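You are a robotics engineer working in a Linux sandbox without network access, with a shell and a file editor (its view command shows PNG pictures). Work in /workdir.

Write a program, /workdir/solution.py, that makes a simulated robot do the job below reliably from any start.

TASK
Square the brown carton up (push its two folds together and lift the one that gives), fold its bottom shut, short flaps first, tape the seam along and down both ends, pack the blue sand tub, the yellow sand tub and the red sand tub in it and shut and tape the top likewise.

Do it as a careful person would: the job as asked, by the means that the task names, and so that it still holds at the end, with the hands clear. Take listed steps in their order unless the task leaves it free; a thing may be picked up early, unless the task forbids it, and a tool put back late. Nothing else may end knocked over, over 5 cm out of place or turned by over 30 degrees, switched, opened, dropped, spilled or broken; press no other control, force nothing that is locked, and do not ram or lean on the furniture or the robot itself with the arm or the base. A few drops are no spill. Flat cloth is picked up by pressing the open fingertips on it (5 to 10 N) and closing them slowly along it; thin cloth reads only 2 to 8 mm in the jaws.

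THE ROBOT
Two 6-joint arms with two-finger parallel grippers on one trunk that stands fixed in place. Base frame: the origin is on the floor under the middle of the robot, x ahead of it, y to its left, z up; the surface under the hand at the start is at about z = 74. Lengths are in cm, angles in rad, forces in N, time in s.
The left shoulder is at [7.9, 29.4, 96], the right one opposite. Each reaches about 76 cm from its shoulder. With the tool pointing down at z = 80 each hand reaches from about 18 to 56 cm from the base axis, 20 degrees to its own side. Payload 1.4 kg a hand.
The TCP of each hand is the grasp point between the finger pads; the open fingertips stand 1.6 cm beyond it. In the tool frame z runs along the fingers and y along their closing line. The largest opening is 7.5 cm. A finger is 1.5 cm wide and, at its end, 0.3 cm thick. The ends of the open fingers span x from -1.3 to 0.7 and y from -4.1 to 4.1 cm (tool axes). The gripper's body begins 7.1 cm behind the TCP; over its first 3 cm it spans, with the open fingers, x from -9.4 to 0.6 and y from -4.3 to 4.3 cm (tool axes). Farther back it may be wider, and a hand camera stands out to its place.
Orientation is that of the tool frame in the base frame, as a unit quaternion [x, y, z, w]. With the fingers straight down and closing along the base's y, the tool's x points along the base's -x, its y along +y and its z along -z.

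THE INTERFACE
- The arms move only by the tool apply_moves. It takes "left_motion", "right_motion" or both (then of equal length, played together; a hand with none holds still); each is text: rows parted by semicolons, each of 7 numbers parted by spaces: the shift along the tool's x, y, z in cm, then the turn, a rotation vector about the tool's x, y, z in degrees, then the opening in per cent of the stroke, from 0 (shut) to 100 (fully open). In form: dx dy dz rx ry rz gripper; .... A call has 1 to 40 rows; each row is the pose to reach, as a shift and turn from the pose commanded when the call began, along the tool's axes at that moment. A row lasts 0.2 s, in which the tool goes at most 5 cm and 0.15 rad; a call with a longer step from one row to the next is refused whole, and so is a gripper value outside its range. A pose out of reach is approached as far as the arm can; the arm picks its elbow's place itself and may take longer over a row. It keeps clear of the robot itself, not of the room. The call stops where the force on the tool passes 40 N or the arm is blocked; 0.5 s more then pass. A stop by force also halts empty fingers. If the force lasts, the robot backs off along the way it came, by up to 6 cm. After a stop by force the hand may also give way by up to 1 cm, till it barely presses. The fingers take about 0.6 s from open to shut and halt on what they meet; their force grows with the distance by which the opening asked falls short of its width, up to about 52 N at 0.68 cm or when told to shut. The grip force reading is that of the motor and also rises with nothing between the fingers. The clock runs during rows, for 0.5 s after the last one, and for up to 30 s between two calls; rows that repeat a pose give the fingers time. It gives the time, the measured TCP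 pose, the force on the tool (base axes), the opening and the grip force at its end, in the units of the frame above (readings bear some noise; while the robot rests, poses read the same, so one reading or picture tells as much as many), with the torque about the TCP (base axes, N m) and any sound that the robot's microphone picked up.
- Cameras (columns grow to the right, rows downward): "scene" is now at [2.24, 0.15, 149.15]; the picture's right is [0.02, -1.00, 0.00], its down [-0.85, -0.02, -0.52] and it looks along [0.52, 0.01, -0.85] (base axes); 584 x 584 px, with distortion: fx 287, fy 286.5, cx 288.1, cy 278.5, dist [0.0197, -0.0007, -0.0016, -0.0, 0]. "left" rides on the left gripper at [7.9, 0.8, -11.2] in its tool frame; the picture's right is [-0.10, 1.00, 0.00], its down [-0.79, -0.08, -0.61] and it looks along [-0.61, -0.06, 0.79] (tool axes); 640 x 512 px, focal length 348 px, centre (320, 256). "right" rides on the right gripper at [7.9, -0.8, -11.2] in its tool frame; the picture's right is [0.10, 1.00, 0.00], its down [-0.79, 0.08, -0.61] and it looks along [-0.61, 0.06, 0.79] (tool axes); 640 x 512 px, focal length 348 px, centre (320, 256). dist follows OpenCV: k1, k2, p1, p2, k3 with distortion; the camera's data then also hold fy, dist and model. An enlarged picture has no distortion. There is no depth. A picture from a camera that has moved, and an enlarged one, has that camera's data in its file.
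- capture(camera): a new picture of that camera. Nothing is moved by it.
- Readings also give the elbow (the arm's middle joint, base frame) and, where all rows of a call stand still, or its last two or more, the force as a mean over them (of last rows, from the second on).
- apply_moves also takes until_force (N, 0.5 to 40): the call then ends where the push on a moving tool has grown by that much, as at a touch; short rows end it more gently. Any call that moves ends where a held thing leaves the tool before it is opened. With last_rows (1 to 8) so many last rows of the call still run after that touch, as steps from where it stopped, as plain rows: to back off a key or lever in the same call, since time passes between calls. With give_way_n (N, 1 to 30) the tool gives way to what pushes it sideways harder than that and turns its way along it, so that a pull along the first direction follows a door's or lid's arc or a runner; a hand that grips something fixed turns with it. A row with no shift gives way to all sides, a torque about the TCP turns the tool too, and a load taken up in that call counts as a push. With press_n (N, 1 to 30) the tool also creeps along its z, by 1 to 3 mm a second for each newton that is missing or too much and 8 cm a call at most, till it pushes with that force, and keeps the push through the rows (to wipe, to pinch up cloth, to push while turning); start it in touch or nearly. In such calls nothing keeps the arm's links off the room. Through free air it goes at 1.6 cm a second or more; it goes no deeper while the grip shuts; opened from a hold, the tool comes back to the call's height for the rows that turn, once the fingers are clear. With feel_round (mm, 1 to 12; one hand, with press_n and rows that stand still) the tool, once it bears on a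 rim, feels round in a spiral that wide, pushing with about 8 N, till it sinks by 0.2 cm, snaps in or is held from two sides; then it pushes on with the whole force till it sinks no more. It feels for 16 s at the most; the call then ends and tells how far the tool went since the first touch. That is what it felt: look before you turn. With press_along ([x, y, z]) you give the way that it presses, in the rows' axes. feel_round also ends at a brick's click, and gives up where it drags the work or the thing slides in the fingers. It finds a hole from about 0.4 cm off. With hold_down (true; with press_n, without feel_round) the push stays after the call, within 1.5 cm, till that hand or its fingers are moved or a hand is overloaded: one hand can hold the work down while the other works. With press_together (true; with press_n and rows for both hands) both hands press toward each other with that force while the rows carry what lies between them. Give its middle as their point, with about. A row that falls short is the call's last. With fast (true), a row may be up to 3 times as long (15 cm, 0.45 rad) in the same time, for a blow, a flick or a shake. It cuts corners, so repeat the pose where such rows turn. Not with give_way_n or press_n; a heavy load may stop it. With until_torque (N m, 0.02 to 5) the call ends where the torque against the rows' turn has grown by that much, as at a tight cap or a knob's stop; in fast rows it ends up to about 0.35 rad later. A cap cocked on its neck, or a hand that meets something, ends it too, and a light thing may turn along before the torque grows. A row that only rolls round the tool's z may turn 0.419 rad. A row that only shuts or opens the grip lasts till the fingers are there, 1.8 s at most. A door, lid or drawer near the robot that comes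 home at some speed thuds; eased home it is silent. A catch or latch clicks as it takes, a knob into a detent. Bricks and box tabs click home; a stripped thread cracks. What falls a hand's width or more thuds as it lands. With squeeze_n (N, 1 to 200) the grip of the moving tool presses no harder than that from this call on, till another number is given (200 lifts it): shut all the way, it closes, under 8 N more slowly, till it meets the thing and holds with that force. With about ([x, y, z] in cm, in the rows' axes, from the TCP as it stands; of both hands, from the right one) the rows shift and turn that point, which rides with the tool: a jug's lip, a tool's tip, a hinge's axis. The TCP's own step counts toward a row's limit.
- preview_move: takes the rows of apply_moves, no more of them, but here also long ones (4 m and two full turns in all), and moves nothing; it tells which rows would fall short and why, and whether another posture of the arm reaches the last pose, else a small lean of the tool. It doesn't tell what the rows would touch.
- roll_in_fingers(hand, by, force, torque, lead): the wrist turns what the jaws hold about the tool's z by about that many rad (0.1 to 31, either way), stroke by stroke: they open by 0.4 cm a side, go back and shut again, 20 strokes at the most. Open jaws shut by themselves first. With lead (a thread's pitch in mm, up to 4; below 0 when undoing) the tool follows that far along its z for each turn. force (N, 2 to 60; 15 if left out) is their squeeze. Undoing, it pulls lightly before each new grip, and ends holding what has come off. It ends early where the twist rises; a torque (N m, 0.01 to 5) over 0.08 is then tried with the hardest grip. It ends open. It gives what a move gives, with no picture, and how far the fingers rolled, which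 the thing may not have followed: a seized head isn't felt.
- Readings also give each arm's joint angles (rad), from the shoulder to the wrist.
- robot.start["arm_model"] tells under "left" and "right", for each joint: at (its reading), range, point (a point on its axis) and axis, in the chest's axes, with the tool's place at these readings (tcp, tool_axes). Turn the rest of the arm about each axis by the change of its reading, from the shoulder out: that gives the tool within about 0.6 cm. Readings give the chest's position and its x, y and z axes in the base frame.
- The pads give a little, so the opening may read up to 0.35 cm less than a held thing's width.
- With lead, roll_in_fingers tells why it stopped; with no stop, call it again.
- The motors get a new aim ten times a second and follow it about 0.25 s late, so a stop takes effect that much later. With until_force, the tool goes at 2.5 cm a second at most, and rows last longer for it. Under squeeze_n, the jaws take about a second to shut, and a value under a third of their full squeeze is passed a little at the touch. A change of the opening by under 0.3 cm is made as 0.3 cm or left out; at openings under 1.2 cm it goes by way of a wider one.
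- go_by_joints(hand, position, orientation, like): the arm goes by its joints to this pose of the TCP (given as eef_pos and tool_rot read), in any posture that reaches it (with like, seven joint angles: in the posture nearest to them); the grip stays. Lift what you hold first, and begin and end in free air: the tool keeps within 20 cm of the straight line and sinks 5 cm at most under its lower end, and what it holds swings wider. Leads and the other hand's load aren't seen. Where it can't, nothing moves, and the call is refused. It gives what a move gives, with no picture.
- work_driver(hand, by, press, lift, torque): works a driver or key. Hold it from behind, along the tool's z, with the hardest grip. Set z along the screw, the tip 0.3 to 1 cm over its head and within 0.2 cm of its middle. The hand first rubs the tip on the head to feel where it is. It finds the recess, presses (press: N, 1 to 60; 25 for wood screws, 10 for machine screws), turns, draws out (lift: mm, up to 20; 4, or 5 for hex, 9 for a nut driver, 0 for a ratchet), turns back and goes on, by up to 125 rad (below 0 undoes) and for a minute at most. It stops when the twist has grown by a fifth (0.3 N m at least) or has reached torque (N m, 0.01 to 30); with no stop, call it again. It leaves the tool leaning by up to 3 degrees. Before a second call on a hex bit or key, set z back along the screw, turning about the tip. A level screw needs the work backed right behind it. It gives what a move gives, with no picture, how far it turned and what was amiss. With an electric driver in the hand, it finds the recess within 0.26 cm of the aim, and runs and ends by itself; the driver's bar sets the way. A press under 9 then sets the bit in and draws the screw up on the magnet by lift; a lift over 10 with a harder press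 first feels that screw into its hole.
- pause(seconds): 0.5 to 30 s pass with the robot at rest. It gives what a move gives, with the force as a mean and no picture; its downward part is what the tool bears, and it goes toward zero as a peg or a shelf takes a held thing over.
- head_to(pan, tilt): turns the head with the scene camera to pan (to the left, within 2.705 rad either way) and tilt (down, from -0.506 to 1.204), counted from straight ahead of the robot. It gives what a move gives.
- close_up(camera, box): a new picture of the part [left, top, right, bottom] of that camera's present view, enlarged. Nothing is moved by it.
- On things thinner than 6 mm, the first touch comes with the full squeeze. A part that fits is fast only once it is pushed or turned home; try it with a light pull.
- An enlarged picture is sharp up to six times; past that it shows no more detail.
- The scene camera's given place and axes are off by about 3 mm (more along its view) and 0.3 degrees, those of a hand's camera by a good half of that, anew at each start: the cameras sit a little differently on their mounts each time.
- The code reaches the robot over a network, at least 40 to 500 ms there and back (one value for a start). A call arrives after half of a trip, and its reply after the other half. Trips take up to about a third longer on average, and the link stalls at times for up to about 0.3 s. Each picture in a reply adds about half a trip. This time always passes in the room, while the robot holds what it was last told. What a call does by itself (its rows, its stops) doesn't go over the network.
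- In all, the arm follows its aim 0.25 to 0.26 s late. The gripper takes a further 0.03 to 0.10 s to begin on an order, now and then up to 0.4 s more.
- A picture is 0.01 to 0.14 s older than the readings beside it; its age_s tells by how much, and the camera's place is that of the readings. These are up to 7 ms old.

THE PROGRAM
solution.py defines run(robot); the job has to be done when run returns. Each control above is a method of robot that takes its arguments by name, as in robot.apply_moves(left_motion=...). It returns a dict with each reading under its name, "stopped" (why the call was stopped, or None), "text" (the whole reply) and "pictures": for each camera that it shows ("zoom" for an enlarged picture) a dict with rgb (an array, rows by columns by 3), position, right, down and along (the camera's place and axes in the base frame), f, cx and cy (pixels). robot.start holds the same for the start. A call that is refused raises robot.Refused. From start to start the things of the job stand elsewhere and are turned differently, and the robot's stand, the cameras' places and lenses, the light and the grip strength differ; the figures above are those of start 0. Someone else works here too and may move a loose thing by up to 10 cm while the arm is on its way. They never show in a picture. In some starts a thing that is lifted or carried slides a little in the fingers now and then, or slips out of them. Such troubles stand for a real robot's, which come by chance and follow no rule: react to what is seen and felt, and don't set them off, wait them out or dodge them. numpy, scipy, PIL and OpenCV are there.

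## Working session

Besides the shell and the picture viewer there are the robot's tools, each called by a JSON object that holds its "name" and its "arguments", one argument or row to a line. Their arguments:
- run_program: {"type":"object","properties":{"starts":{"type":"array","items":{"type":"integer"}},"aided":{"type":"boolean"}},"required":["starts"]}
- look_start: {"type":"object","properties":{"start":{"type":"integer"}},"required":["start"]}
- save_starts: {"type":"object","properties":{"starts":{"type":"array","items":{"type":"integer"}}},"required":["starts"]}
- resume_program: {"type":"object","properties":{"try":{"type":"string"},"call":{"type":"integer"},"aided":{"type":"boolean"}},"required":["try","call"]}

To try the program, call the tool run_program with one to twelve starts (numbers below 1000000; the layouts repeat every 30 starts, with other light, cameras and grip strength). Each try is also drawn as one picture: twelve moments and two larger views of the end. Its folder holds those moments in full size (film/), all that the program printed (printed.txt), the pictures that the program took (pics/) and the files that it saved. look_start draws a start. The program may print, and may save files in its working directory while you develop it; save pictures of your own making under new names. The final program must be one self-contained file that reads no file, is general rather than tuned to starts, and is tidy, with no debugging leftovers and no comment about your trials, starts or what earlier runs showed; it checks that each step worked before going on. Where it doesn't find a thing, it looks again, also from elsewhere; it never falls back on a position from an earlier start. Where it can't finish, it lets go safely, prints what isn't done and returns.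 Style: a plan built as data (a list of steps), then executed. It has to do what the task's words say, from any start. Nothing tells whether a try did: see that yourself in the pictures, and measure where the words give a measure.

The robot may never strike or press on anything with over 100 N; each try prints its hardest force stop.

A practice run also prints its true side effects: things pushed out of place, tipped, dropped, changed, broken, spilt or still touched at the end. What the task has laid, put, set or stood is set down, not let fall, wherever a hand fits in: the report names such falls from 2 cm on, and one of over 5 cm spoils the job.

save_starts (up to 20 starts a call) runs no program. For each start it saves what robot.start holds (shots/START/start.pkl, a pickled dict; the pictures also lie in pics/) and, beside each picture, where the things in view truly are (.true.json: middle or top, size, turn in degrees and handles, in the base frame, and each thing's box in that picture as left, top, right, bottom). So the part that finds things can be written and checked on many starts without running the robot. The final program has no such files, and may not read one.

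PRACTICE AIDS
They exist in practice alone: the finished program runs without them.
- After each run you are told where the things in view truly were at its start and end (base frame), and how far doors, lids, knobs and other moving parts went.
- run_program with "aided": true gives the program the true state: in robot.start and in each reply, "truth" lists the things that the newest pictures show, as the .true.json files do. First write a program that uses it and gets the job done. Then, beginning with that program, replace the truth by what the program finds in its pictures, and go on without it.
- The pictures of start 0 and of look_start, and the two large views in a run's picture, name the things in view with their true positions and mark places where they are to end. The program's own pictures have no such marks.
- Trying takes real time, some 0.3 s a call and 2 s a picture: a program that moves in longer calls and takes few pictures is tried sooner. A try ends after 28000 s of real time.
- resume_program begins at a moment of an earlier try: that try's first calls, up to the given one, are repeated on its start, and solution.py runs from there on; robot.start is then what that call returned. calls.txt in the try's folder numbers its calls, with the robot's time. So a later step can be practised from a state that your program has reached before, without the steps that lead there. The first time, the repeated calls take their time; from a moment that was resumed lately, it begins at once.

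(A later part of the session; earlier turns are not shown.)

```bash
cd /workdir && cat src/e_tape.py
```

```text
# ---------------------------------------------------------------- the tape gun

Grasp = namedtuple('Grasp', 'place axes')
Grasp.__doc__ = "The TCP and the tool axes in the gun's own axes."


def handle_grasp(tilt, reverse=False):
    return Grasp(HANDLE, frame(vec(sin(tilt), 0, -cos(tilt)), -Y if reverse else Y))


# Only with the hand the other way round can the roller be brought to both ends of the carton.
TAPING = handle_grasp(15, reverse=True)
MOVING = [handle_grasp(tilt) for tilt in range(19, 60, 6)] + [handle_grasp(tilt, reverse=True) for tilt in (15, 25, 5)]


def at_handle(gun, grasp, above=0.0, back=0.0, grip=None):
    R = turn(Z, gun.yaw) @ grasp.axes
    return Way(gun.hub + turn(Z, gun.yaw) @ grasp.place + above * Z - back * R[:, 2], R, grip)


def hold_gun(job, grasp):
    job.grasp = grasp
    job.rig.right.take(GUN_WEIGHT, (GUN_MIDDLE - grasp.place) @ grasp.axes,
                       np.c_[(GUN_BALLS[:, :3] - grasp.place) @ grasp.axes, GUN_BALLS[:, 3]], partial(lay_gun, job, job.gun))


def take_gun(job, grasp):
    """Come over the gun's handle, centre the fingers on it by the hand's own camera, and lift it."""
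    rig, arm = job.rig, job.rig.right
    arm.point = TCP
    rig.travel(arm, at_handle(job.gun, grasp, 0, 7, 80))
    view = rig.look('right')
    beside = np.linspace(-4, 4, 41)
    top = job.gun.hub + np.array([[HANDLE + vec(f, l, 1.3) for l in beside] for f in range(-6, 3)]) @ turn(Z, job.gun.yaw).T
    red = view.sample(Colours(view, job.table).reddish.astype(np.float32), top) > 0.5
    middles = [beside[row].mean() for row in red if 7 < row.sum() < 20]
    log('   HAND gun', red.sum(1), f1(middles))  #DEV
    if len(middles) < 3 or abs(np.median(middles)) > 1.8:
        raise Trouble('the tape gun has been moved')
    gun = job.gun._replace(hub=job.gun.hub + np.median(middles) * toward(job.gun.yaw + 90))
    rig.move(right=[at_handle(gun, grasp, 0, 4), at_handle(gun, grasp)], step=2)
    rig.move(right=Way(grip=0), hold=2)
    if not 1.6 < arm.width < 2.9:
        raise Trouble("the right hand has missed the tape gun's handle")
    del rig.blocks['gun']
    hold_gun(job, grasp)
    rig.move(right=at_handle(gun, grasp, 4), step=1)


def lay_gun(job, gun):
    """The gun sags in the fingers, so its head lands first; it is let go only when the handle is down too."""
    rig, arm, grasp = job.rig, job.rig.right, job.grasp
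    arm.point = TCP
    rig.travel(arm, at_handle(gun, grasp, 5))
    rig.move(right=at_handle(gun, grasp, 0.5), step=1)
    arm.release()
    rig.follow(only=Z, right=[at_handle(gun, grasp)] * 2)
    rig.move(right=Way(arm.at() - 0.3 * Z, grip=80), hold=2)
    rig.move(right=at_handle(gun, grasp, 0, 7))
    job.gun = gun
    rig.blocks['gun'] = gun_block(gun)


def gun_lies_at(job, place):
    gun, place = see_gun(job), getattr(job, place)
    return norm(gun_block(gun).centre - gun_block(place).centre) < 2.8 and abs(gun.yaw - place.yaw) < 12


def move_gun(job, place):
    """Lay the gun elsewhere. The grasp leans as far as the reach demands; if none suits both places, it goes in two stages."""
    def ease(grasp):
        return arm.ease([at_handle(gun, grasp, *offset) for gun in (job.gun, goal) for offset in ((0, 0), (5, 0), (0, 7))])

    arm = job.rig.right
    for _ in range(2):
        if gun_lies_at(job, place):
            return
        arm.point = TCP
        for share in (1, 0.6, 0.4):
            goal = Gun(*(a + share * (b - a) for a, b in zip(job.gun, getattr(job, place))))
            grasp = max(MOVING, key=ease)
            if ease(grasp) > 0.1:
                break
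        log('   share', share, 'tilt %.0f' % math.degrees(math.asin(grasp.axes[0, 2])), ease(grasp))  #DEV
        take_gun(job, grasp)
        lay_gun(job, goal)
        park(job, 'right')


# ---------------------------------------------------------------- taping

TAIL = 5.0
FAR_TILT = -55
WALL_PUSH, TOP_PUSH = 4.0, 6.0


class Seam:
    """Places for the roller: so far along the seam from its right end, and so high over the shut flaps."""

    def __init__(self, job):
        self.rig, self.arm, self.grasp = job.rig, job.rig.right, job.grasp
        self.s, self.n = job.box.s, job.box.n
        self.corner = job.box.rim + BOARD * Z - END * self.s
        self.arm.point = (ROLLER - self.grasp.place) @ self.grasp.axes

    def way(self, along, up, tilt=0, ahead=0.0, down=0.0):
        head, left = sin(tilt) * self.s - cos(tilt) * Z, -sin(tilt) * Z - cos(tilt) * self.s
        R = np.column_stack([head, left, np.cross(head, left)]) @ self.grasp.axes
        return Way(self.corner + along * self.s + up * Z, R, 0, ahead * self.s - down * Z)

    def roller(self):
        offset = self.arm.at() - self.corner
        return offset @ self.s, offset[2]

    def go(self, *places, step=1.5):
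        DEV['quiet'] = 1  #DEV
        self.rig.move(right=[self.way(*place) for place in places], step=step)
        DEV['quiet'] = 0; log('t%.0f' % DEV['time'], f1(places[-1]), '-> s %.2f z %.2f n %.2f' % (*self.roller(), (self.arm.at() - self.corner) @ self.n), '*%.2f' % DEV['share']['right'] if DEV['share']['right'] < 1 else '', DEV.pop('heard', ''))  #DEV
        if abs((self.arm.at() - self.corner) @ self.n) > 2:
            raise Trouble('the roller has run off the seam')
        return self.roller()

    def confirm_tape(self):
        if 'snap' in self.rig.heard():
            raise Trouble('the tape has torn')


def hold_flaps(job):
    """Press both long flaps shut with the left hand's two fingertips. A push that slants along the fingers spares the soft wrist."""
    rig, box = job.rig, job.box
    spot, slant = box.rim + 7.5 * box.s, -Z - 0.35 * box.s
    rig.left.point = TIP
    hovers = [Way(spot + 8 * Z, lean(box.yaw - 180, tilt), 100) for tilt in range(41, 66, 2)]
    rig.travel(rig.left, max(hovers, key=lambda way: min(0.15, rig.left.ease([way]))))
    log('   TILT', round(math.degrees(math.acos(-rig.left.aim[1][2, 2]))))  #DEV
    confirm_box(job)
    rig.move(left=Way(spot + 4.2 * Z), step=1.5)
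    rig.move(left=[Way(spot + 3.4 * Z, None, 80, 4 * slant), Way(spot + 2.1 * Z - 0.3 * box.s, None, 54, 9 * slant),
                   Way(spot + 0.4 * Z - 0.6 * box.s, None, 40, 12 * slant)], step=1)
    angles()  #DEV
    if (rig.left.at() - spot)[2] > 1.8:
        raise Trouble('the long flaps do not go shut')
    job.expect(flaps=(90, 90, 90, 90))
    see_box(job)


def see_roller(job):
    """The gun shifts in the fingers, so hold its head beyond the carton's end and measure how it sits."""
    seam = Seam(job)
    job.rig.travel(seam.arm, seam.way(-5.5, -2))
    job.rig.wait(0.5)
    p, R = seam.arm.fk(seam.arm.q)
    view = job.rig.zoom(seam.arm.at() + 5 * Z, 13)
    colours = Colours(view, job.table)
    carton = silhouette(view, carton_shape(job.stance, job.carton)) > 0
    evidence = evidence_of(colours.orange, carton | ~(colours.orange | colours.table & (colours.light < 0.2)))

    def grasp(values):
        return Grasp(TAPING.place + vec(values[1], 0, values[2]), turn(Y, values[0]) @ TAPING.axes)

    def shape(values):
        place, axes = grasp(values)
        return head_shape(p - R @ axes.T @ place, R @ axes.T)

    values, misfit = fit_outline(view, evidence, shape, [vec(sag, 0, 0) for sag in range(-20, 21, 4)], (2, 0.4, 0.4),
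                                 lambda v: 0.01 * (v[1] ** 2 + v[2] ** 2))
    log('   ROLLER', f1(values), 'misfit %.2f' % misfit); dev_overlay('roller', view, evidence, shape(values))  #DEV
    if misfit > 0.35 or abs(values[0]) > 18:
        raise Trouble('the tape gun has slipped in the fingers')
    hold_gun(job, grasp(values))


def start_strip(seam):
    """Stick the tape to the right end wall, and roll it up over the edge and onto the flaps. Returns where that wall is.

    The push is eased at the edge, or the roller would leap so far that the tape tears.
    """
    seam.go((-4, -TAIL), (-3, -TAIL))
    seam.rig.heard()
    wall = seam.go((-ROLLER_RADIUS - 0.6, -TAIL, 0, 2.5))[0]
    for height in (-TAIL, -3.4, -2.0, -1.1):
        wall = seam.go((wall, height, 0, WALL_PUSH), step=1)[0]
        if wall > 1:
            raise Trouble('the end wall gives way')
    if 'rip' not in seam.rig.heard():
        raise Trouble('the tape does not stick to the end wall')
    seam.go((wall, -1.1, 0, 1), (wall, 1, 0, 1), (wall + 3, 1.2), step=1)
    along, up = seam.go((wall + 3, 0.5, 0, 0.5, TOP_PUSH))
    if along < wall + 1.3:
        raise Trouble('the roller has not come over the edge')
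    seam.go((wall + 8.5, up, 0, 0.5, TOP_PUSH), step=1)
    seam.confirm_tape()
    return wall


def anchor(job):
    """Move the left hand out of the gun's way, and hold the carton down by its far side."""
    rig, arm, box = job.rig, job.rig.left, job.box
    rig.move(left=[Way(force=NO_PUSH), Way(arm.goal() + 3 * Z + 2 * box.s, None, 0)])
    spot = box.rim + 6.5 * box.s + 6.2 * box.n
    rig.travel(arm, Way(spot + 3.5 * Z, lean(box.yaw - 221, 68, -35), 0))
    rig.move(left=Way(spot), step=1.5)
    rig.move(left=Way(arm.at(), force=-12 * Z))
    angles()  #DEV


def end_strip(job, seam, first_wall):
    """Roll the tape on over the left edge and down the left end wall, and tip the gun till its blade cuts."""
    rig = job.rig
    begin, top = seam.roller()
    edge = first_wall + ROLLER_RADIUS + 2 * END
    for t in (1 / 3, 2 / 3, 1):
        top = seam.go((begin + t * (edge - 3 - begin), top, t * FAR_TILT, 0.3, TOP_PUSH), step=1)[1]
    rig.zoom(job.box.rim, 20); angles(); gun_truth(job, seam)  #DEV
    for ahead in np.arange(edge - 2.5, edge + 4, 0.5):
        along, up = seam.go((ahead, top, FAR_TILT, 0, 4.5))
        if up < top - 1.3:
            break
    wall = seam.go((along, top - 2.4, FAR_TILT, -2, 1.5))[0]
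    wall = seam.go((wall, top - 2.4, FAR_TILT, -WALL_PUSH, 1))[0]
    low = top - ROLLER_RADIUS - TAIL + 0.3
    seam.go((wall, low, FAR_TILT, -WALL_PUSH), step=1)
    rig.zoom(job.box.rim, 20); angles(); gun_truth(job, seam)  #DEV
    seam.confirm_tape()
    for tilt in (-46, -41, -38, -35):
        seam.go((wall, low, tilt, -2.5))
        if 'snap' in rig.heard():
            break
    seam.go((wall, low, tilt - 5), (wall + 1.5, low, tilt - 5))
    rig.move(left=[Way(force=NO_PUSH), Way(rig.left.goal() + 2 * Z), Way(rig.left.goal() + 3 * Z + 3 * seam.n)])
    park(job, 'left')
    seam.go((wall + 3, low + 1, tilt - 5), (wall + 3, top + 2, tilt - 5))


def tape(job):
    """Shut the long flaps and lay one strip from the right end wall along the seam to the left end wall."""
    see_box(job)
    see_gun(job)
    take_gun(job, TAPING)
    hold_flaps(job)
    see_roller(job)
    seam = Seam(job)
    gun_truth(job, seam)  #DEV
    wall = start_strip(seam)
    anchor(job)
    end_strip(job, seam, wall)
    lay_gun(job, job.gun_rest)
    park(job)


def tape_cover(job):
    """The shares of the seam and of the top of the left end wall that are redder than the board beside them."""
    box = job.box
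    view = job.rig.zoom(box.rim, 16)
    colour = log_colour(view)
    redness = colour[..., 0] - colour[..., 2]
    seam = [box.rim + BOARD * Z + along * box.s for along in np.linspace(-10.3, 10.3, 30)]
    tail = [box.rim + END * box.s - down * Z for down in np.linspace(0.6, 5.4, 25)]
    shares = []
    for line, least in ((seam, 0.08), (tail, 0.055)):
        near, left, right, far = view.sample(redness, np.array([line + aside * box.n for aside in (-5.5, -0.5, 0.5, 5.5)]))
        excess = np.minimum(left, right) - (near + far) / 2
        log('   COVER', np.round(100 * np.percentile(excess, (0, 25, 50, 100))))  #DEV
        shares.append((excess > least).mean())
    return shares


def is_taped(job):
    see_box(job)
    seam, tail = tape_cover(job)
    job.expect(flaps=(90, 90, 90, 90))
    if seam < 0.5:
        see_box(job, scan=(NEAR, FAR))
    return seam > 0.9 and tail > 0.5
```

```bash
cd /workdir && cat src/b_things.py src/c_see.py src/c_true.py
```

```text
# ---------------------------------------------------------------- the things

HALF_LENGTH, HALF_WIDTH, HALF_HEIGHT, FLAP, BOARD = 11.0, 7.5, 5.05, 7.5, 0.35
END, SIDE = HALF_LENGTH + BOARD, HALF_WIDTH + BOARD

COLOURS = ('blue', 'yellow', 'red')
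TUB_RADIUS, TUB_HEIGHT, TRAY_FLOOR = 2.6, 4.2, 0.4


class Box(namedtuple('Box', 'centre yaw')):
    """The squared carton. s runs along its seam to the left, n across it away from the robot."""

    @property
    def s(self):
        return toward(self.yaw)

    @property
    def n(self):
        return toward(self.yaw - 90)

    @property
    def rim(self):
        return self.centre + HALF_HEIGHT * Z

    def block(self, above, near=SIDE, far=SIDE):
        """The room that it takes, with flaps that stand so high above its rim."""
        top = self.rim[2] + above
        return Block(level(self.centre + (far - near) / 2 * self.n, (top + TABLE) / 2), self.yaw,
                     vec(END, (near + far) / 2, (top - TABLE) / 2))


Gun = namedtuple('Gun', 'hub yaw')
Gun.__doc__ = "The tape gun lying on its side: the middle of its roll, and the heading from its handle to its head."

# Places on the gun, from the middle of its roll: toward its head, to its left, and up.
HANDLE = vec(-10.5, -2.6, -0.3)
ROLLER = vec(10.3, -6.0, 0)
GUN_MIDDLE = vec(-1, -1, 0)
GUN_WEIGHT = 4.5
GUN_HEIGHT = TABLE + 2.9
ROLLER_RADIUS = 1.2
GUN_BALLS = np.array([[3.9 * cos(a), 3.9 * sin(a), z, 1.8] for a in range(0, 360, 36) for z in (-1.4, 1.4)] + [[0, 0, 0, 3.4]]
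                     + [[f, -2.6, 0, 1.7] for f in (-8, -11, -14, -17.5)] + [[*ROLLER, 2.7], [6.5, -4, 0, 2.8]])


def gun_block(gun):
    return Block(level(gun.hub + turn(Z, gun.yaw) @ vec(-3.8, -0.95, 0), GUN_HEIGHT), gun.yaw, vec(15.4, 6.4, 2.9))


# ---------------------------------------------------------------- seeing

def cuboid(centre, half, axes=np.eye(3)):
    return centre + np.array(list(product((-1, 1), repeat=3))) * half @ axes


def cylinder(centre, radius, height):
    return np.array([centre + radius * toward(a) + z * Z for a in range(0, 360, 15) for z in (-height / 2, height / 2)])


def paint(canvas, pixels):
    cv2.fillConvexPoly(canvas, cv2.convexHull(np.round(pixels * 16).astype(np.int32)), 255, cv2.LINE_8, 4)


def paint_balls(canvas, view, balls, corner=(0, 0)):
    balls = balls[(balls[:, :3] - view.p) @ view.R[2] > 10]
    for pixel, radius in zip(view.pixel(balls[:, :3]) - corner, balls[:, 3] * view.scale(balls[:, :3])):
        cv2.circle(canvas, (int(pixel[0]), int(pixel[1])), int(radius), 255, -1)


def silhouette(view, parts, balls=()):
    canvas = np.zeros(view.rgb.shape[:2], np.uint8)
    for part in parts:
        paint(canvas, view.pixel(part))
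    for some in balls:
        paint_balls(canvas, view, some)
    return canvas


def log_colour(view):
    return np.log(cv2.GaussianBlur(view.rgb.astype(np.float32), (0, 0), 0.8) + 4)


def table_colour(view):
    """The table is the coolest colour in front of the robot; all others are judged against it, whatever the light."""
    samples = view.sample(log_colour(view), np.array([[(x, y, TABLE) for x in range(42, 66, 2) for y in range(-45, 25, 2)]]))[0]
    return np.median(samples[np.argsort(samples[:, 0] - samples[:, 2])[:len(samples) * 3 // 10]], 0)


class Colours:
    """What each pixel of a picture seems to show."""

    def __init__(self, view, table):
        r, g, b = np.moveaxis(log_colour(view) - table, 2, 0)
        self.light = (r + g) / 2
        self.red = r - g > 0.85
        self.reddish = self.red | (r - g > 0.4) & (g - b < 0.6 * (r - g))
        self.yellowish = (g - b > 0.55) & (r - g < 0.48 * (g - b))
        self.yellow = self.yellowish & (r - g < 0.34 * (g - b))
        self.blue = b - g > 0.4
        self.brown = (r - b > 0.42) & ~self.red & ~self.yellowish
        self.orange = self.brown & (r - b > 1.05) & (r - g > 0.4) & (self.light > -0.9)
        self.table = (np.abs(r - b) < 0.3) & (self.light > -0.35)
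        self.dark = (r - b < 0.42) & (self.light < -0.35)


def evidence_within(view, evidence, parts):
    """Evidence is 1 where a thing seems to be, -1 where it is not, and 0 where that cannot be told."""
    inside = silhouette(view, parts)
    return cv2.mean(evidence, inside)[0] * cv2.countNonZero(inside)


def outline_misfit(view, evidence, parts):
    return 1 - evidence_within(view, evidence, parts) / (np.maximum(evidence, 0).sum() + 1)


def fit_outline(view, evidence, shape, guesses, steps, penalty=lambda x: 0):
    """The values for which the convex parts of shape(values) cover most of the evidence, and the share that does not fit."""
    total = np.maximum(evidence, 0).sum() + 1

    def misfit(x):
        return 1 - evidence_within(view, evidence, shape(x)) / total + penalty(x)

    def descend(x, size, rounds):
        simplex = np.vstack([x, x + size * np.diag(steps)])
        return minimize(misfit, x, method='Nelder-Mead', options=dict(initial_simplex=simplex, maxfev=rounds * len(x), xatol=0.03, fatol=1e-4))

    best = min((descend(x, 1.5, 25) for x in sorted(guesses, key=misfit)[:3]), key=lambda fit: fit.fun)
    for size in (-1, 0.4):
        best = descend(best.x, size, 45)
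    return best.x, best.fun


def evidence_of(mask, hidden):
    return np.where(hidden, 0, np.where(mask, 1, -1)).astype(np.float32)


def plan_view(view, image, z, x_range, y_range, cell=0.25):
    """An image laid out on a level plane, and the place of each of its cells."""
    x, y = np.meshgrid(np.arange(*x_range, cell), np.arange(*y_range, cell), indexing='ij')
    places = np.stack([x, y, np.full_like(x, z)], -1)
    return view.sample(image.astype(np.float32), places), places


def largest_patch(mask, least=1):
    labels, count = ndimage.label(ndimage.binary_opening(mask, iterations=least))
    if not count:
        raise Trouble('nothing of the colour sought is in view')
    return labels == 1 + np.bincount(labels.ravel())[1:].argmax()


# The carton's stances: which way its long walls' width and its open end point, and how high its middle is.
FLAT, LYING, LYING_TAPED, BOTTOM_UP, UPRIGHT = 'flat', 'lying', 'lying with its bottom shut', 'bottom up', 'upright'
SKEWS = {FLAT: 2, LYING: 90, LYING_TAPED: 90, BOTTOM_UP: 90, UPRIGHT: 90}
NEAR, FAR, LEFT, RIGHT = range(4)


def carton_axes(stance, x, y, yaw, skew):
    """The carton's middle, and the directions of its long walls, of its short walls and toward its working end."""
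    s, n = toward(yaw), toward(yaw - 90)
    if stance in (BOTTOM_UP, UPRIGHT):
        return vec(x, y, TABLE + HALF_HEIGHT + (FLAP + 0.1 if stance == BOTTOM_UP else BOARD)), s, sin(skew) * n - cos(skew) * s, Z
    across = sin(skew) * Z - cos(skew) * s
    return vec(x, y, TABLE + BOARD) + HALF_WIDTH * across, s, across, -n


def carton_flaps(middle, s, across, up, angles):
    """The corners of the near, far, left and right flap at one end: two at the crease, then two at the free edge."""
    over, beside = unit(across - s * (across @ s)), unit(s - across * (across @ s))
    long = [(side * HALF_WIDTH * across, -side * over, 10.7 * s, HALF_HEIGHT) for side in (-1, 1)]
    short = [(side * HALF_LENGTH * s, -side * beside, 7.2 * across, HALF_HEIGHT - BOARD) for side in (1, -1)]
    flaps = []
    for (wall, inward, half, height), angle in zip(long + short, angles):
        crease = middle + wall - BOARD / 2 * inward + height * up
        edge = crease + FLAP * (cos(angle) * up + sin(angle) * inward)
        flaps.append(np.array([crease - half, crease + half, edge + half, edge - half]))
    return flaps


def carton_shape(stance, values):
    """Values: x, y, yaw, the angle between long and short walls, and the angles of the four flaps at the working end."""
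    middle, s, across, up = carton_axes(stance, *values[:4])
    walls = cuboid(middle, (END, SIDE, HALF_HEIGHT), np.array([s, across, up])) if stance != FLAT else \
        cuboid(middle, (HALF_LENGTH + HALF_WIDTH, 0.55, HALF_HEIGHT), np.array([s, Z, up]))
    parts = [walls] + carton_flaps(middle, s, across, up, values[4:])
    if stance in (FLAT, LYING, BOTTOM_UP):
        parts += carton_flaps(middle, s, across, -up, (0, 0, 0, 0))
    return parts


def in_sight(eye, points, sheets):
    """Which points no sheet hides; a sheet is a parallelogram."""
    free = np.ones(len(points), bool)
    for a, b, _, d in sheets:
        normal = np.cross(b - a, d - a)
        share = (a - eye) @ normal / ((points - eye) @ normal + 1e-9)
        place = (eye + share[:, None] * (points - eye) - a) @ np.linalg.pinv(np.array([b - a, d - a]))
        free &= (share > 0.995) | (np.abs(place - 0.5).max(1) > 0.5)
    return free


def flap_angles(view, light, evidence, stance, values, which):
    """The angles at which the flaps' free edges lie best on edges in the picture."""
    slope = np.dstack([cv2.Sobel(light, cv2.CV_32F, *order) for order in ((1, 0), (0, 1))]) * (evidence != 0)[..., None]
    axes = carton_axes(stance, *values[:4])
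    walls = [np.array([a, b, b - 10 * axes[3], a - 10 * axes[3]]) for a, b, _, _ in carton_flaps(*axes, values[4:])]
    along = np.linspace(0.1, 0.97, 24)[:, None]

    def merit(angles, k):
        flaps = carton_flaps(*axes, angles)
        a, b, c, d = flaps.pop(k)
        total = 0
        for begin, end in ((a, d), (b, c), (d, c)):
            points = begin + along * (end - begin)
            way = unit(np.diff(view.pixel([begin, end]), axis=0)[0])
            aside = np.cross(unit(end - begin), unit(begin - view.p))
            band = points + np.array([-0.15, 0, 0.15])[:, None, None] * unit(aside)
            strength = np.minimum(np.abs(view.sample(slope, band) @ (-way[1], way[0])).max(0) / 0.3, 1)
            astray = view.sample(evidence, band).max(0) < -0.9
            total += np.mean((strength - 0.35 - 2 * astray) * in_sight(view.p, points, walls + flaps))
        return total + evidence_within(view, evidence, carton_shape(stance, np.r_[values[:4], angles])) / view.scale(axes[0]) ** 2 / 15

    angles = np.array(values[4:], float)
    for k in which + which[:-1]:
        options = np.tile(angles, (32, 1))
        options[:, k] = np.linspace(-32, 92, 32)
        angles = max(options, key=partial(merit, k=k))
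    return angles


def gun_shape(hub, axes):
    """The roll and the handle of a gun with these axes (columns: toward its head, to its left, up)."""
    return [hub + part @ axes.T for part in (cylinder(vec(0, 0, 0.1), 5.33, 5), cuboid(vec(-12.3, -2.6, 0), (6.6, 1.1, 1.05)))]


def head_shape(hub, axes):
    """The roll, and the tape that runs from it round the roller."""
    strand = np.vstack([cylinder(ROLLER, ROLLER_RADIUS, 4.8), cuboid(vec(4.5, 0.5, 0), (0.1, 0.1, 2.4))])
    return [gun_shape(hub, axes)[0], hub + strand @ axes.T]


# ---------------------------------------------------------------- finding out where the hands truly are

def finger(side, sections):
    return np.array([(x, side * (STROKE / 2 + 0.15 + y), z) for z, back, thick in sections for x in (back, 0.7) for y in (0, thick)])


def landmarks(arm):
    """In tool axes: the hand camera's case and the two open fingertips, and the parts that they grow out of."""
    middle, axes = arm.camera[0] - 1.2 * arm.camera[1][2], arm.camera[1]
    marks = [cuboid(middle, 1.1, axes)] + [finger(side, ((1.6, -0.4, 0.15), (-1.4, -3.7, 1))) for side in (1, -1)]
    stems = [np.vstack([cuboid(middle, 0.6), cuboid(vec(-2, 0, -12.5), 0.7)])]
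    return marks, stems + [finger(side, ((-1.2, -3.5, 1), (-5.5, -9, 2.2))) for side in (1, -1)]


def outline_filter(view, arm, q, which):
    """A filter that answers to a landmark's dark outline on a light ground, its corner in the picture, and the share in sight."""
    p, R = arm.fk(q)
    marks, stems = ([view.pixel(p + part @ R.T) for part in parts] for parts in landmarks(arm))
    mark, scale = marks.pop(which), view.scale(p)
    corner = np.floor(mark.min(0) - 0.7 * scale).astype(int)
    body, rest = np.zeros((2, *np.ceil(mark.max(0) + 0.7 * scale - corner).astype(int)[::-1]), np.uint8)
    paint(body, mark - corner)
    for other in marks + stems:
        paint(rest, other - corner)
    paint_balls(rest, view, np.delete(arm.balls(q), [0, 1, 2, 3, 4, 5, 14, 15, 16], 0) * (1, 1, 1, 0.9), corner)
    whole = cv2.GaussianBlur(body.astype(np.float32), (0, 0), 0.15 * scale) - body
    seen = whole * (cv2.GaussianBlur(rest, (0, 0), 0.1 * scale) < 30)
    outer, inner = np.maximum(seen, 0), np.maximum(-seen, 0)
    return outer / (outer.sum() + 1) - inner / (inner.sum() + 1), corner, np.abs(seen).sum() / np.abs(whole).sum()


def find_landmark(view, light, arm, q, which, reach):
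    """The pixel at which a landmark's middle is seen, within reach of where it is expected, or None."""
    pattern, corner, share = outline_filter(view, arm, q, which)
    p, R = arm.fk(q)
    span = int(reach * view.scale(p)) + 2
    size = np.array(pattern.shape[::-1]) + 2 * span
    window = cv2.getRectSubPix(np.clip(light, -0.9, -0.15), tuple(size.tolist()), tuple((corner - span + (size - 1) / 2).tolist()))
    contrast = cv2.GaussianBlur(cv2.matchTemplate(window, pattern, cv2.TM_CCORR), (0, 0), 1)
    if share < 0.5 or contrast.max() < 0.2:
        return None
    shift = np.array(cv2.minMaxLoc(contrast)[3]) - span
    return view.pixel(p + R @ landmarks(arm)[0][which].mean(0)) + shift


ERROR_SPREAD = np.r_[np.radians([1, 1, 1, 4, 4, 4]), 2, 2, 2, 0.25, 0.25, 0.25]


def fit_arm(arm, shots, touches):
    """Fit the errors of the joint readings to pictures (view, lightness, joint angles) and to touches (joint angles, height).

    Returns how many of the landmarks agree with the fit.
    """
    middles = [mark.mean(0) for mark in landmarks(arm)[0]]
    errors = np.zeros(12)

    def misses(x, sightings):
        arm.dq, arm.dp = x[:6], x[6:9]
        poses = [arm.fk(q) for _, _, q in shots]
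        return np.array([(shots[k][0].pixel(poses[k][0] + poses[k][1] @ (middles[which] + x[9:] * (which == 0))) - pixel)
                         / shots[k][0].scale(poses[k][0]) for k, which, pixel in sightings]).reshape(-1, 2)

    def residuals(x, sightings, noise):
        seen = misses(x, sightings).ravel() / noise
        felt = [(lowest_point(arm, q) - z) / noise * 2 for q, z in touches]
        return np.r_[seen, felt, 0.7 * x / ERROR_SPREAD]

    arm.dq, arm.dp = errors[:6], errors[6:9]
    for reach, marks, noise in ((4, [0], 0.8), (2, [0, 1, 2], 0.4), (0.8, [0, 1, 2], 0.2)):
        found = [(k, which, find_landmark(view, light, arm, q, which, reach)) for k, (view, light, q) in enumerate(shots) for which in marks]
        found = [sighting for sighting in found if sighting[2] is not None]
        errors = least_squares(residuals, errors, loss='soft_l1', x_scale=ERROR_SPREAD, args=(found, noise)).x
        apart = np.linalg.norm(misses(errors, found), axis=1)
    log('   CAL', arm.name, np.round(np.degrees(errors[:6]), 1), np.round(errors[6:], 2), ' '.join('%d.%d:%.2f' % (k, w, a) for (k, w, _), a in zip(found, apart)), [round(lowest_point(arm, q) - z, 2) for q, z in touches])  #DEV
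    return int((apart < 0.4).sum())


def lowest_point(arm, q):
    p, R = arm.fk(q)
    return min((p + R @ vec(x, y, 1.6))[2] for x in (-0.4, 0.7) for y in (-0.25, 0.25))
```

```bash
cd /workdir && cat src/c_work.py src/e_pack.py
```

```text
# ---------------------------------------------------------------- finding the things

PARKING = dict(left=Way(vec(22, 42, 97), lean(35, 20)), right=Way(vec(20, -50, 97), lean(-45, 10)))
HEAD_POSES = ((-0.35, 0.95), (-0.65, 0.85), (0.0, 0.85))
BOARDS_BEHIND = 41


class Job:
    """What is known of the things, and the places chosen for the work."""

    def __init__(self, robot):
        self.rig = Rig(robot)
        self.table = self.edge = self.right_end = None
        self.stance, self.carton, self.box = FLAT, np.zeros(8), None
        self.gun = self.gun_home = self.gun_rest = self.grasp = None
        self.flat = self.bench = self.taping = None

    @property
    def flaps(self):
        return self.carton[4:]

    def expect(self, stance=None, box=None, flaps=None):
        """Note how the carton now stands, so that it is looked for there and the arms keep clear of it."""
        self.stance = stance or self.stance
        if box:
            self.carton[:4] = *box.centre[:2], box.yaw, SKEWS[self.stance]
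        if flaps is not None:
            self.flaps[:] = flaps
        x, y, yaw, skew = self.carton[:4]
        self.box = Box(vec(x, y, TABLE) if self.stance == FLAT else carton_axes(self.stance, x, y, yaw, skew)[0], yaw)
        corners = np.vstack(carton_shape(self.stance, self.carton)) @ turn(Z, yaw)
        low, high = corners.min(0), corners.max(0)
        self.rig.blocks['carton'] = Block(turn(Z, yaw) @ (low + high) / 2, yaw, (high - low) / 2)


def park(job, *hands):
    """Take the hands out of the scene camera's view of the work."""
    for hand in hands or HANDS:
        arm = job.rig.arms[hand]
        arm.point = TIP
        if norm(arm.goal() - PARKING[hand].p) > 1:
            job.rig.travel(arm, PARKING[hand])


def glance(job, point=None, radius=None):
    """A picture of the scene or of a part of it, its colours, and the pixels that the arms hide."""
    view = job.rig.look() if point is None else job.rig.zoom(point, radius)
    hidden = silhouette(view, [], [arm.balls(arm.q) + (0, 0, 0, 0.8) for arm in job.rig.arms.values()]) > 0
    return view, Colours(view, job.table), hidden


def search(job, find):
    """Find a thing; where that fails, look again with the head turned elsewhere."""
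    try:
        for pose in HEAD_POSES:
            job.rig.face(*pose)
            try:
                return find()
            except Trouble as trouble:
                log('   SEARCH', pose, trouble)  #DEV
                failure = trouble
        raise failure
    finally:
        job.rig.face(*HEAD_POSES[0])


def table_patch(job, view, mask, z, least):
    """The places of the largest patch of a colour on the table."""
    image, places = plan_view(view, mask, z, (job.edge + 0.5, job.edge + BOARDS_BEHIND), (job.right_end + 6, 40))
    return places[largest_patch(ndimage.binary_fill_holes(image > 0.5), least)]


def see_table(job):
    job.table = table_colour(job.rig.look())
    view, colours, hidden = glance(job)
    image, places = plan_view(view, colours.table & ~hidden, TABLE, (22, 75), (-100, 40), 0.5)
    top = ndimage.binary_opening(image > 0.5, iterations=2)
    if top.mean() < 0.1:
        raise Trouble('the table is not found')
    job.edge = np.percentile(places[top.argmax(0), 0, 0][top.any(0) & (places[0, :, 1] > -60)], 30) + 1.2
    job.right_end = places[top & (places[..., 0] > job.edge + 15)][:, 1].min()
    job.rig.blocks['table'] = Block(vec(job.edge + 50, 0, TABLE - 10), 0, vec(50, 120, 10))
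    job.rig.blocks['boards'] = Block(vec(job.edge + BOARDS_BEHIND + 17, 0, TABLE), 0, vec(20, 120, 60))


def see_tray(job):
    view, colours, hidden = glance(job)
    middle, size, yaw = cv2.minAreaRect(table_patch(job, view, colours.dark & ~hidden, TABLE + 0.8, 3)[:, :2].astype(np.float32))
    if not 15 < min(size) <= max(size) < 24:
        raise Trouble('the tray is not found')
    job.rig.blocks['tray'] = Block(level(middle, TABLE), yaw, vec(size[0] / 2 - 0.3, size[1] / 2 - 0.3, 1.2))
    dev_seen('order tray', middle)  #DEV


def tub_block(lid):
    return Block(lid - TUB_HEIGHT / 2 * Z, 0, vec(2.4, 2.4, TUB_HEIGHT / 2))


def on_tray(job, place, margin=0.0):
    tray = job.rig.blocks['tray']
    return bool((np.abs((place - tray.centre) @ turn(Z, tray.yaw)) < tray.half - margin)[:2].all())


def find_lid(view, colours, colour, hidden, z, x_range, y_range):
    """The middle of the patch that is most like a lid of this colour and no part of a yellow cloth, or None."""
    mask = getattr(colours, colour) & ~hidden
    (image, places), (around, _) = (plan_view(view, m, z - 0.4, x_range, y_range) for m in (mask, mask | colours.yellowish))
    radius = np.hypot(*np.mgrid[-16:17, -16:17]) / 4
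    disc, ring = (cv2.filter2D(m, -1, zone / zone.sum(), borderType=cv2.BORDER_CONSTANT)
                  for m, zone in ((image, radius < 2.4), (around, (radius > 3.2) & (radius < 4))))
    likeness = disc - ring
    best = places[np.unravel_index(likeness.argmax(), likeness.shape)]
    DEV['like'] = likeness.max()  #DEV
    if likeness.max() > 0.55:
        return level(places[(image > 0.5) & (np.linalg.norm(places - best, axis=2) < 3.6)].mean(0), z)


def gun_outline(job, view):
    """The pixels that the tape gun covers where it was last seen lying."""
    if 'gun' not in job.rig.blocks:
        return np.zeros(view.rgb.shape[:2], bool)
    return silhouette(view, [], [np.c_[job.gun.hub + GUN_BALLS[:, :3] @ turn(Z, job.gun.yaw).T, GUN_BALLS[:, 3] + 0.5]]) > 0


def see_tub(job, colour):
    """The middle of the top of a tub's lid."""
    def find():
        view, colours, _ = glance(job)
        for z in (TABLE + TUB_HEIGHT + TRAY_FLOOR, TABLE + TUB_HEIGHT):
            lid = find_lid(view, colours, colour, gun_outline(job, view), z,
                           (job.edge - 3, job.edge + BOARDS_BEHIND - 3), (job.right_end + 15, 45))
            if lid is None:
                raise Trouble('the %s tub is not found' % colour)
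            if on_tray(job, lid):
                break
        return lid

    lid = search(job, find)
    job.rig.blocks[colour] = tub_block(lid)
    dev_seen(colour + ' sand tub', lid)  #DEV
    return lid


def table_top(job, view):
    """The pixels of the table between its edge and the boards behind."""
    return silhouette(view, [[(x, y, TABLE) for x in (job.edge + 0.5, job.edge + BOARDS_BEHIND) for y in np.linspace(job.right_end + 10, 40, 20)]]) > 0


def fit_gun(job, view, colours, hidden, guesses):
    mask = colours.orange | colours.red
    near = (silhouette(view, [cylinder(guesses[0].hub, 22, 4)]) > 0) & (colours.red | ~mask | table_top(job, view))
    evidence = evidence_of(mask, hidden | ~near | colours.brown & ~mask)
    (x, y, yaw), misfit = fit_outline(view, evidence, lambda v: gun_shape(level(v, GUN_HEIGHT), turn(Z, v[2])),
                                      [vec(*gun.hub[:2], gun.yaw) for gun in guesses], (0.7, 0.7, 5))
    log('   GUN %.1f %.1f yaw %.1f misfit %.2f' % (x, y, yaw, misfit))  #DEV
    dev_overlay('gun', view, evidence, gun_shape(vec(x, y, GUN_HEIGHT), turn(Z, yaw)))  #DEV
    if misfit > 0.45:
        raise Trouble('the tape gun is not found')
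    return Gun(vec(x, y, GUN_HEIGHT), wrap(yaw))


def see_gun(job):
    def look(*where):
        view, colours, hidden = glance(job, *where)
        return view, colours, hidden | (silhouette(view, carton_shape(job.stance, job.carton) if job.box else []) > 0)

    def find():
        view, colours, hidden = look()
        hub = level(table_patch(job, view, (colours.orange | colours.red) & ~hidden, TABLE + 4, 12).mean(0), GUN_HEIGHT)
        return fit_gun(job, *look(hub - 5 * X, 24), [Gun(hub, yaw) for yaw in range(-180, 180, 15)])

    job.gun = search(job, find)
    job.rig.blocks['gun'] = gun_block(job.gun)
    dev_seen('red tape gun', job.rig.blocks['gun'].centre, job.gun.yaw)  #DEV
    return job.gun


def carton_evidence(job, view, colours, hidden):
    """Tape, the table's wooden edge and the pictures on the boards are brown too, so they count for little."""
    evidence = evidence_of(colours.brown, hidden | gun_outline(job, view) | colours.red | colours.yellowish | colours.blue)
    evidence[(evidence > 0) & (colours.orange | ~table_top(job, view))] = 0.02
    return evidence


def fit_carton(job, view, evidence, stance, guesses):
    return fit_outline(view, evidence, partial(carton_shape, stance), guesses, (1, 1, 4, 4, 10, 10, 10, 10),
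                       lambda v: ((v[3] - SKEWS[stance]) / 200) ** 2 + 1e-4 * np.abs(v[4:] - job.flaps).sum())


def carton_guesses(job, view, evidence, stance):
    spot = np.argwhere(largest_patch(evidence > 0.5, 3)).mean(0)[::-1]
    guesses = [np.r_[job.carton[:3], SKEWS[stance], job.flaps]] if job.box else []
    for yaw in range(45, 180, 15):
        guess = np.r_[0, 0, yaw, SKEWS[stance], job.flaps]
        offset = np.vstack(carton_shape(stance, guess)).mean(0)
        guess[:2] = (view.on_level(spot, offset[2]) - offset)[:2]
        guesses.append(guess)
    return guesses


def see_box(job, stances=(), scan=()):
    """Find the carton in one of these stances, and measure the flaps named in scan."""
    def find():
        view, colours, hidden = glance(job)
        brown = carton_evidence(job, view, colours, hidden) > 0.5
        view, colours, hidden = glance(job, table_patch(job, view, brown, TABLE + 6 * (job.stance != FLAT), 6).mean(0), 26)
        evidence = carton_evidence(job, view, colours, hidden)
        fits = {stance: fit_carton(job, view, evidence, stance, carton_guesses(job, view, evidence, stance))
                for stance in stances or [job.stance]}
        stance = min(fits, key=lambda stance: fits[stance][1])
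        values = np.r_[fits[stance][0][:4], job.flaps]
        if scan:
            values[4:] = flap_angles(view, colours.light, evidence, stance, values, scan)
        dev_carton(view, evidence, stance, values, fits.values())  #DEV
        if fits[stance][1] > 0.22:
            raise Trouble('the carton is not found')
        return stance, values

    job.stance, job.carton = search(job, find)
    job.expect()
    return job.box


def confirm_box(job):
    """With the hands about to touch it, make sure that the carton is still where it was seen."""
    view, colours, hidden = glance(job, job.rig.blocks['carton'].centre, 26)
    evidence = carton_evidence(job, view, colours, hidden)
    values, misfit = fit_carton(job, view, evidence, job.stance, [job.carton])
    gain = outline_misfit(view, evidence, carton_shape(job.stance, np.r_[job.carton[:4], values[4:]])) - misfit
    log('   CONFIRM', f1(values[:4] - job.carton[:4]), 'misfit %.2f gain %.2f' % (misfit, gain))  #DEV
    if gain > 0.06 and (norm(values[:2] - job.carton[:2]) > 1.3 or abs(values[2] - job.carton[2]) > 7):
        raise Trouble('the carton has been moved')


def free_spot(job, x, y, yaw, length, width):
    """The place nearest to (x, y), to the right of the tray, where an outline of these half sizes is clear of it."""
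    outline = [(a, b, 0) for a in np.linspace(-length, length, 13) for b in np.linspace(-width, width, 13)] @ turn(Z, yaw).T
    while job.rig.blocks['tray'].gap(np.c_[outline + (x, y, TABLE), np.zeros(len(outline))]).min() < 1.2:
        y -= 0.25
    return vec(x, y, TABLE)


def survey(job):
    """Find everything, and choose the places to work at."""
    job.rig.blocks['things'] = Block(vec(75, 0, TABLE), 0, vec(47, 120, 8))
    park(job)
    search(job, partial(see_table, job))
    search(job, partial(see_tray, job))
    job.gun_home = see_gun(job)
    for colour in COLOURS:
        see_tub(job, colour)
    flat = see_box(job)
    del job.rig.blocks['things']
    home = job.gun_home.hub
    y = max(-20.5, home[1] + 27.5)
    x = max(52, job.edge + 17)
    beside_gun = home[1] + np.interp(home[0] - x, (4, 9), (40.5, 35.5))
    job.flat = Box(free_spot(job, x, max(-19, beside_gun, min(flat.centre[1], -14)), 90, 11.4, 12.6), 90)
    x = max(46, job.edge + 10.5)
    yaw = 97 + 1.3 * (x - 46)
    job.bench = Box(free_spot(job, max(x, 51.1 + y / 4), y, yaw, END, SIDE + 1.5), yaw)
    job.taping = Box(free_spot(job, max(48, job.edge + 11), y, TAPING_YAW, END, SIDE), TAPING_YAW)
    hub = vec(max(53, job.edge + 14), job.taping.centre[1] - 24, GUN_HEIGHT)
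    job.gun_rest = Gun(hub, heading(hub - job.rig.right.points[0]) + 70)
    log('SPOTS', job.edge, job.right_end, f1(job.flat.centre), f1(job.bench.centre), f1(job.taping.centre))  #DEV


# Poses (x, y, z, azimuth, tilt, roll) in which the scene camera sees a hand's landmarks against the table.
SHOWING = dict(left=[(39, -24, 97, -20, 70, 85), (40, -25, 100, -95, 75, 0), (37, -19, 100, -90, 50, -85), (38, -21, 99, -80, 60, -100),
                     (52, -23, 91, -70, 75, -75), (54, -23, 90, -60, 75, -100), (49, -8, 99, -20, 70, -60), (51, -19, 87, 10, 70, -40)],
               right=[(48, -12, 91, 95, 60, 0), (43, -11, 96, 75, 75, -5), (44, -11, 90, 30, 70, -75), (44, -11, 97, 75, 75, 75),
                      (55, -14, 89, 85, 70, 105), (52, -21, 89, 75, 20, 65), (38, -13, 99, 15, 15, -15), (37, -31, 95, -45, 60, 55)])
TOUCHING = dict(left=((58, -70), (47, 0)), right=((47, 0), (20, 0)))


def on_flat(job, flat, hand):
    """A place on top of the flat carton, well inside the table's edge, for this hand's fingertips."""
    along, height, nearest = dict(left=(7, 0.87, 35), right=(-14, 1.25, 42))[hand]
    place = flat.centre + along * flat.s + height * Z
    return place + np.clip(max(job.edge + 5, nearest) - place[0], -4, 4) * flat.n


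def calibrate(job, hand):
    """The readings are off by centimetres, so show the hand to the scene camera and touch the flat carton with it."""
    rig, arm = job.rig, job.rig.arms[hand]
    shots, touches = [], []
    arm.point, arm.dq, arm.dp = TCP, np.zeros(6), np.zeros(3)
    arm.reckon_aim()
    for x, y, z, *angles in SHOWING[hand]:
        rig.travel(arm, Way(vec(x, y, z), lean(*angles), 100))
        rig.wait(0.5)
        p, R = arm.fk(arm.q)
        view, colours, _ = glance(job, p + R @ vec(2, 0, -5), 15)
        shots.append((view, colours.light, arm.q))
    fit_arm(arm, shots, touches)
    arm.reckon_aim()
    park(job, hand)
    place = on_flat(job, see_box(job), hand)
    for tilt, roll in TOUCHING[hand]:
        rig.travel(arm, Way(place + 4 * Z, lean(heading(place - arm.points[0]), tilt, roll), 0))
        confirm_box(job)
        rig.feel(arm, place + Z)
        touches.append((arm.q, place[2] - YIELD))
        rig.move(**{hand: [Way(arm.at(), force=NO_PUSH), Way(level(arm.at(), place[2] + 4))]})
    pickle.dump(([(v.__dict__, l, q) for v, l, q in shots], touches, arm.camera), open('cal_%s.pkl' % hand, 'wb'))  #DEV
    if fit_arm(arm, shots, touches) < 6:
        raise Trouble('the %s hand is not seen well enough' % hand)
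    arm.reckon_aim()
    park(job, hand)


# ---------------------------------------------------------------- packing

PAD = vec(-0.5, 0, 0.4)
BELOW_LID = 1.0
UNFIT, EASY = -1.3, 0.5

# The hand is nearly as long as the carton's opening, so it leans for the two outer places.
Slot = namedtuple('Slot', 'along across azimuth tilt')
SLOTS = dict(blue=Slot(0.1, 0.4, 0, 0), yellow=Slot(6.7, -1, 0, 38), red=Slot(-6.7, -1.2, -165, 38))


def at_tub(lid, R, above=0.0, grip=None):
    return Way(lid + (above - BELOW_LID) * Z, R, grip)


def in_the_way(job, colour):
    return {name: block for name, block in job.rig.blocks.items() if name not in (colour, 'tray', 'table')}


def tub_grasp(job, arm, colour, lid, tilt):
    """The merit of the best tool axes with this tilt for a tub whose lid is at this place, and those axes.

    Below 0 the fingers brush another tub or the arm is near a limit; UNFIT cannot be done at all.
    """
    blocks = in_the_way(job, colour)
    bearing = heading(lid - arm.points[0])

    def merit(R):
        q, margin = arm.solve(at_tub(lid, R).p - R @ PAD, R)
        if margin < 0.05:
            return UNFIT
        margin = min(margin, arm.ik(at_tub(lid, R, 6).p - R @ PAD, R, q)[1])
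        balls = arm.balls(q, 100)
        gaps = [(block.gap(balls).min(), name in COLOURS) for name, block in blocks.items()]
        return max(UNFIT, min(3, (margin - 0.15) * 8, *(gap - 0.3 if soft or gap > 0.3 else UNFIT for gap, soft in gaps)))

    options = [lean(bearing + off, tilt) for off in sorted(range(-90, 91, 15), key=abs)]
    return max(((merit(R), R) for R in options), key=lambda option: option[0])


def take_tub(job, arm, colour, lid, R):
    """Come over a tub, centre the fingers on it by the hand's own camera, and lift it."""
    rig = job.rig
    arm.point = PAD
    rig.travel(arm, at_tub(lid, R, 6, 100))
    view = rig.look(arm.name)
    seen = find_lid(view, Colours(view, job.table), colour, np.False_, lid[2], *(lid[:2, None] + (-7, 7)))
    log('   HAND', colour, None if seen is None else f1(seen - lid))  #DEV
    if seen is None or norm(seen - lid) > 2:
        raise Trouble('the %s tub has been moved' % colour)
    rig.move(**{arm.name: [at_tub(seen, R, 3.5), at_tub(seen, R)]}, step=1.5)
    rig.move(**{arm.name: Way(grip=0)}, hold=2)
    if not 4 < arm.width < 5.8:
        raise Trouble('the %s hand has missed the %s tub' % (arm.name, colour))
    del rig.blocks[colour]
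    arm.take(1.0, PAD, np.array([[*(PAD - (TUB_HEIGHT / 2 - BELOW_LID) * R[2]), 3.1]]), partial(set_tub_down, job, arm, colour, seen, R))
    rig.move(**{arm.name: at_tub(seen, R, 6)}, step=1.5)


def set_tub_down(job, arm, colour, lid, R):
    rig = job.rig
    rig.travel(arm, at_tub(lid, R, 5))
    rig.move(**{arm.name: at_tub(lid, R, -0.3)}, step=1)
    arm.release()
    rig.move(**{arm.name: Way(grip=100)}, hold=2)
    rig.move(**{arm.name: at_tub(lid, R, 6)})
    rig.blocks[colour] = tub_block(lid)


def passing_places(job, colour, tilt):
    """Free places for a tub that the right hand may reach with this tilt: the best few on either side of the carton."""
    places = []
    for x, y in product(np.arange(job.edge + 3.5, 52, 2), range(-46, 11, 2)):
        ball = np.array([[x, y, TABLE, TUB_RADIUS]])
        inside = on_tray(job, ball[0, :3], 4.5)
        room = min(block.gap(ball).min() for block in in_the_way(job, colour).values())
        far = norm((ball[0, :3] - job.rig.right.points[0])[:2])
        if (inside or job.rig.blocks['tray'].gap(ball)[0] > 1.2) and room > 2 and far < 49 + 0.35 * tilt:
            places.append((0.2 * math.hypot(x - 38, y) - 0.5 * min(room, 7), vec(x, y, TABLE + TUB_HEIGHT + TRAY_FLOOR * inside)))
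    places = [place for _, place in sorted(places, key=lambda p: p[0])]
    return [p for p in places if p[1] > job.box.centre[1]][:10] + [p for p in places if p[1] < job.box.centre[1]][:10]


def best_pass(job, colour, takes, onward_tilt):
    """The merit of the best way to put a tub where the right hand can take it with this tilt, and that way."""
    best, choice = UNFIT, None
    enough = min(1.5, max(merit for _, _, merit, _ in takes))
    for place in passing_places(job, colour, onward_tilt):
        if best >= enough:
            break
        onward = tub_grasp(job, job.rig.right, colour, place, onward_tilt)[0]
        for arm, tilt, merit, take in takes:
            if min(onward, merit) > best:
                other, put = tub_grasp(job, arm, colour, place, tilt)
                if other > best:
                    best, choice = min(onward, merit, other), (arm, take, place, put)
    return best, choice


def fetch_tub(job, colour):
    """Get a tub into the right hand, with the tilt for its slot. Where that is not easy, it is first put elsewhere."""
    right, tilt = job.rig.right, SLOTS[colour].tilt
    for passes in range(3):
        lid = see_tub(job, colour)
        direct, R = tub_grasp(job, right, colour, lid, tilt)
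        log('   direct', colour, direct)  #DEV
        merit = UNFIT
        if direct < EASY - passes:
            takes = [(arm, t, *tub_grasp(job, arm, colour, lid, t)) for arm in job.rig.arms.values() for t in (20, 35, 5, 50)]
            merit, choice = best_pass(job, colour, takes, tilt)
            if max(merit, direct) == UNFIT:
                merit, choice = best_pass(job, colour, takes, 35)
        if max(merit, direct) == UNFIT:
            break
        if direct >= merit:
            return take_tub(job, right, colour, lid, R)
        arm, take, place, put = choice
        log('   pass', colour, arm.name, f1(lid), f1(place), merit)  #DEV
        take_tub(job, arm, colour, lid, take)
        set_tub_down(job, arm, colour, place, put)
        park(job, arm.name)
    raise Trouble('the right hand cannot take the %s tub' % colour)


def pack(job, colour):
    """Set a tub down in the carton."""
    rig, arm, slot = job.rig, job.rig.right, SLOTS[colour]
    box = see_box(job)
    for other in COLOURS[COLOURS.index(colour) + 1:]:
        see_tub(job, other)
    fetch_tub(job, colour)

    def inside(height, shift=0.0, forward=0):
        place = level(box.centre + (slot.along + shift) * box.s + slot.across * box.n, TABLE + 2 * BOARD + TUB_HEIGHT)
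        return at_tub(place, turn(box.s, -forward) @ lean(box.yaw + slot.azimuth, slot.tilt), height)

    aside = 0 if slot.tilt else 1
    way = [inside(20, -2.3 * aside - 0.4 * slot.along, 15), inside(14, -2.3 * aside, 8), inside(6.3, -2.3 * aside),
           inside(5.3, 0.4 * aside), inside(2.5, 0.4 * aside)]
    rig.travel(arm, way[0])
    confirm_box(job)
    rig.move(right=way[1:], step=1.5)
    rig.move(right=inside(-0.3), step=0.8)
    carton_fit()  #DEV
    arm.release()
    rig.move(right=Way(grip=88), hold=2)
    rig.move(right=way[::-1], step=2)
    park(job, 'right')
    log('   TUB', TRUTH.get(colour + ' sand tub', {}).get('centre'), TRUTH.get(colour + ' sand tub', {}).get('tilt'))  #DEV


def is_packed(job, colour):
    """A tub is in the carton if it is seen there, or if it is hidden by the near wall and nowhere else."""
    box = see_box(job)
    view, colours, _ = glance(job, box.rim, 16)
    opening = silhouette(view, [np.vstack(carton_shape(UPRIGHT, job.carton)[1:])]) > 0
    area = (getattr(colours, colour) & opening).sum() / view.scale(box.rim) ** 2
    log('   PACKED', colour, '%.1f' % area)  #DEV
    if area > 1.5:
        return True
    try:
        offset = see_tub(job, colour) - box.centre
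    except Trouble:
        return True
    if abs(offset @ box.s) < END and abs(offset @ box.n) < SIDE:
        del job.rig.blocks[colour]
    return colour not in job.rig.blocks
```

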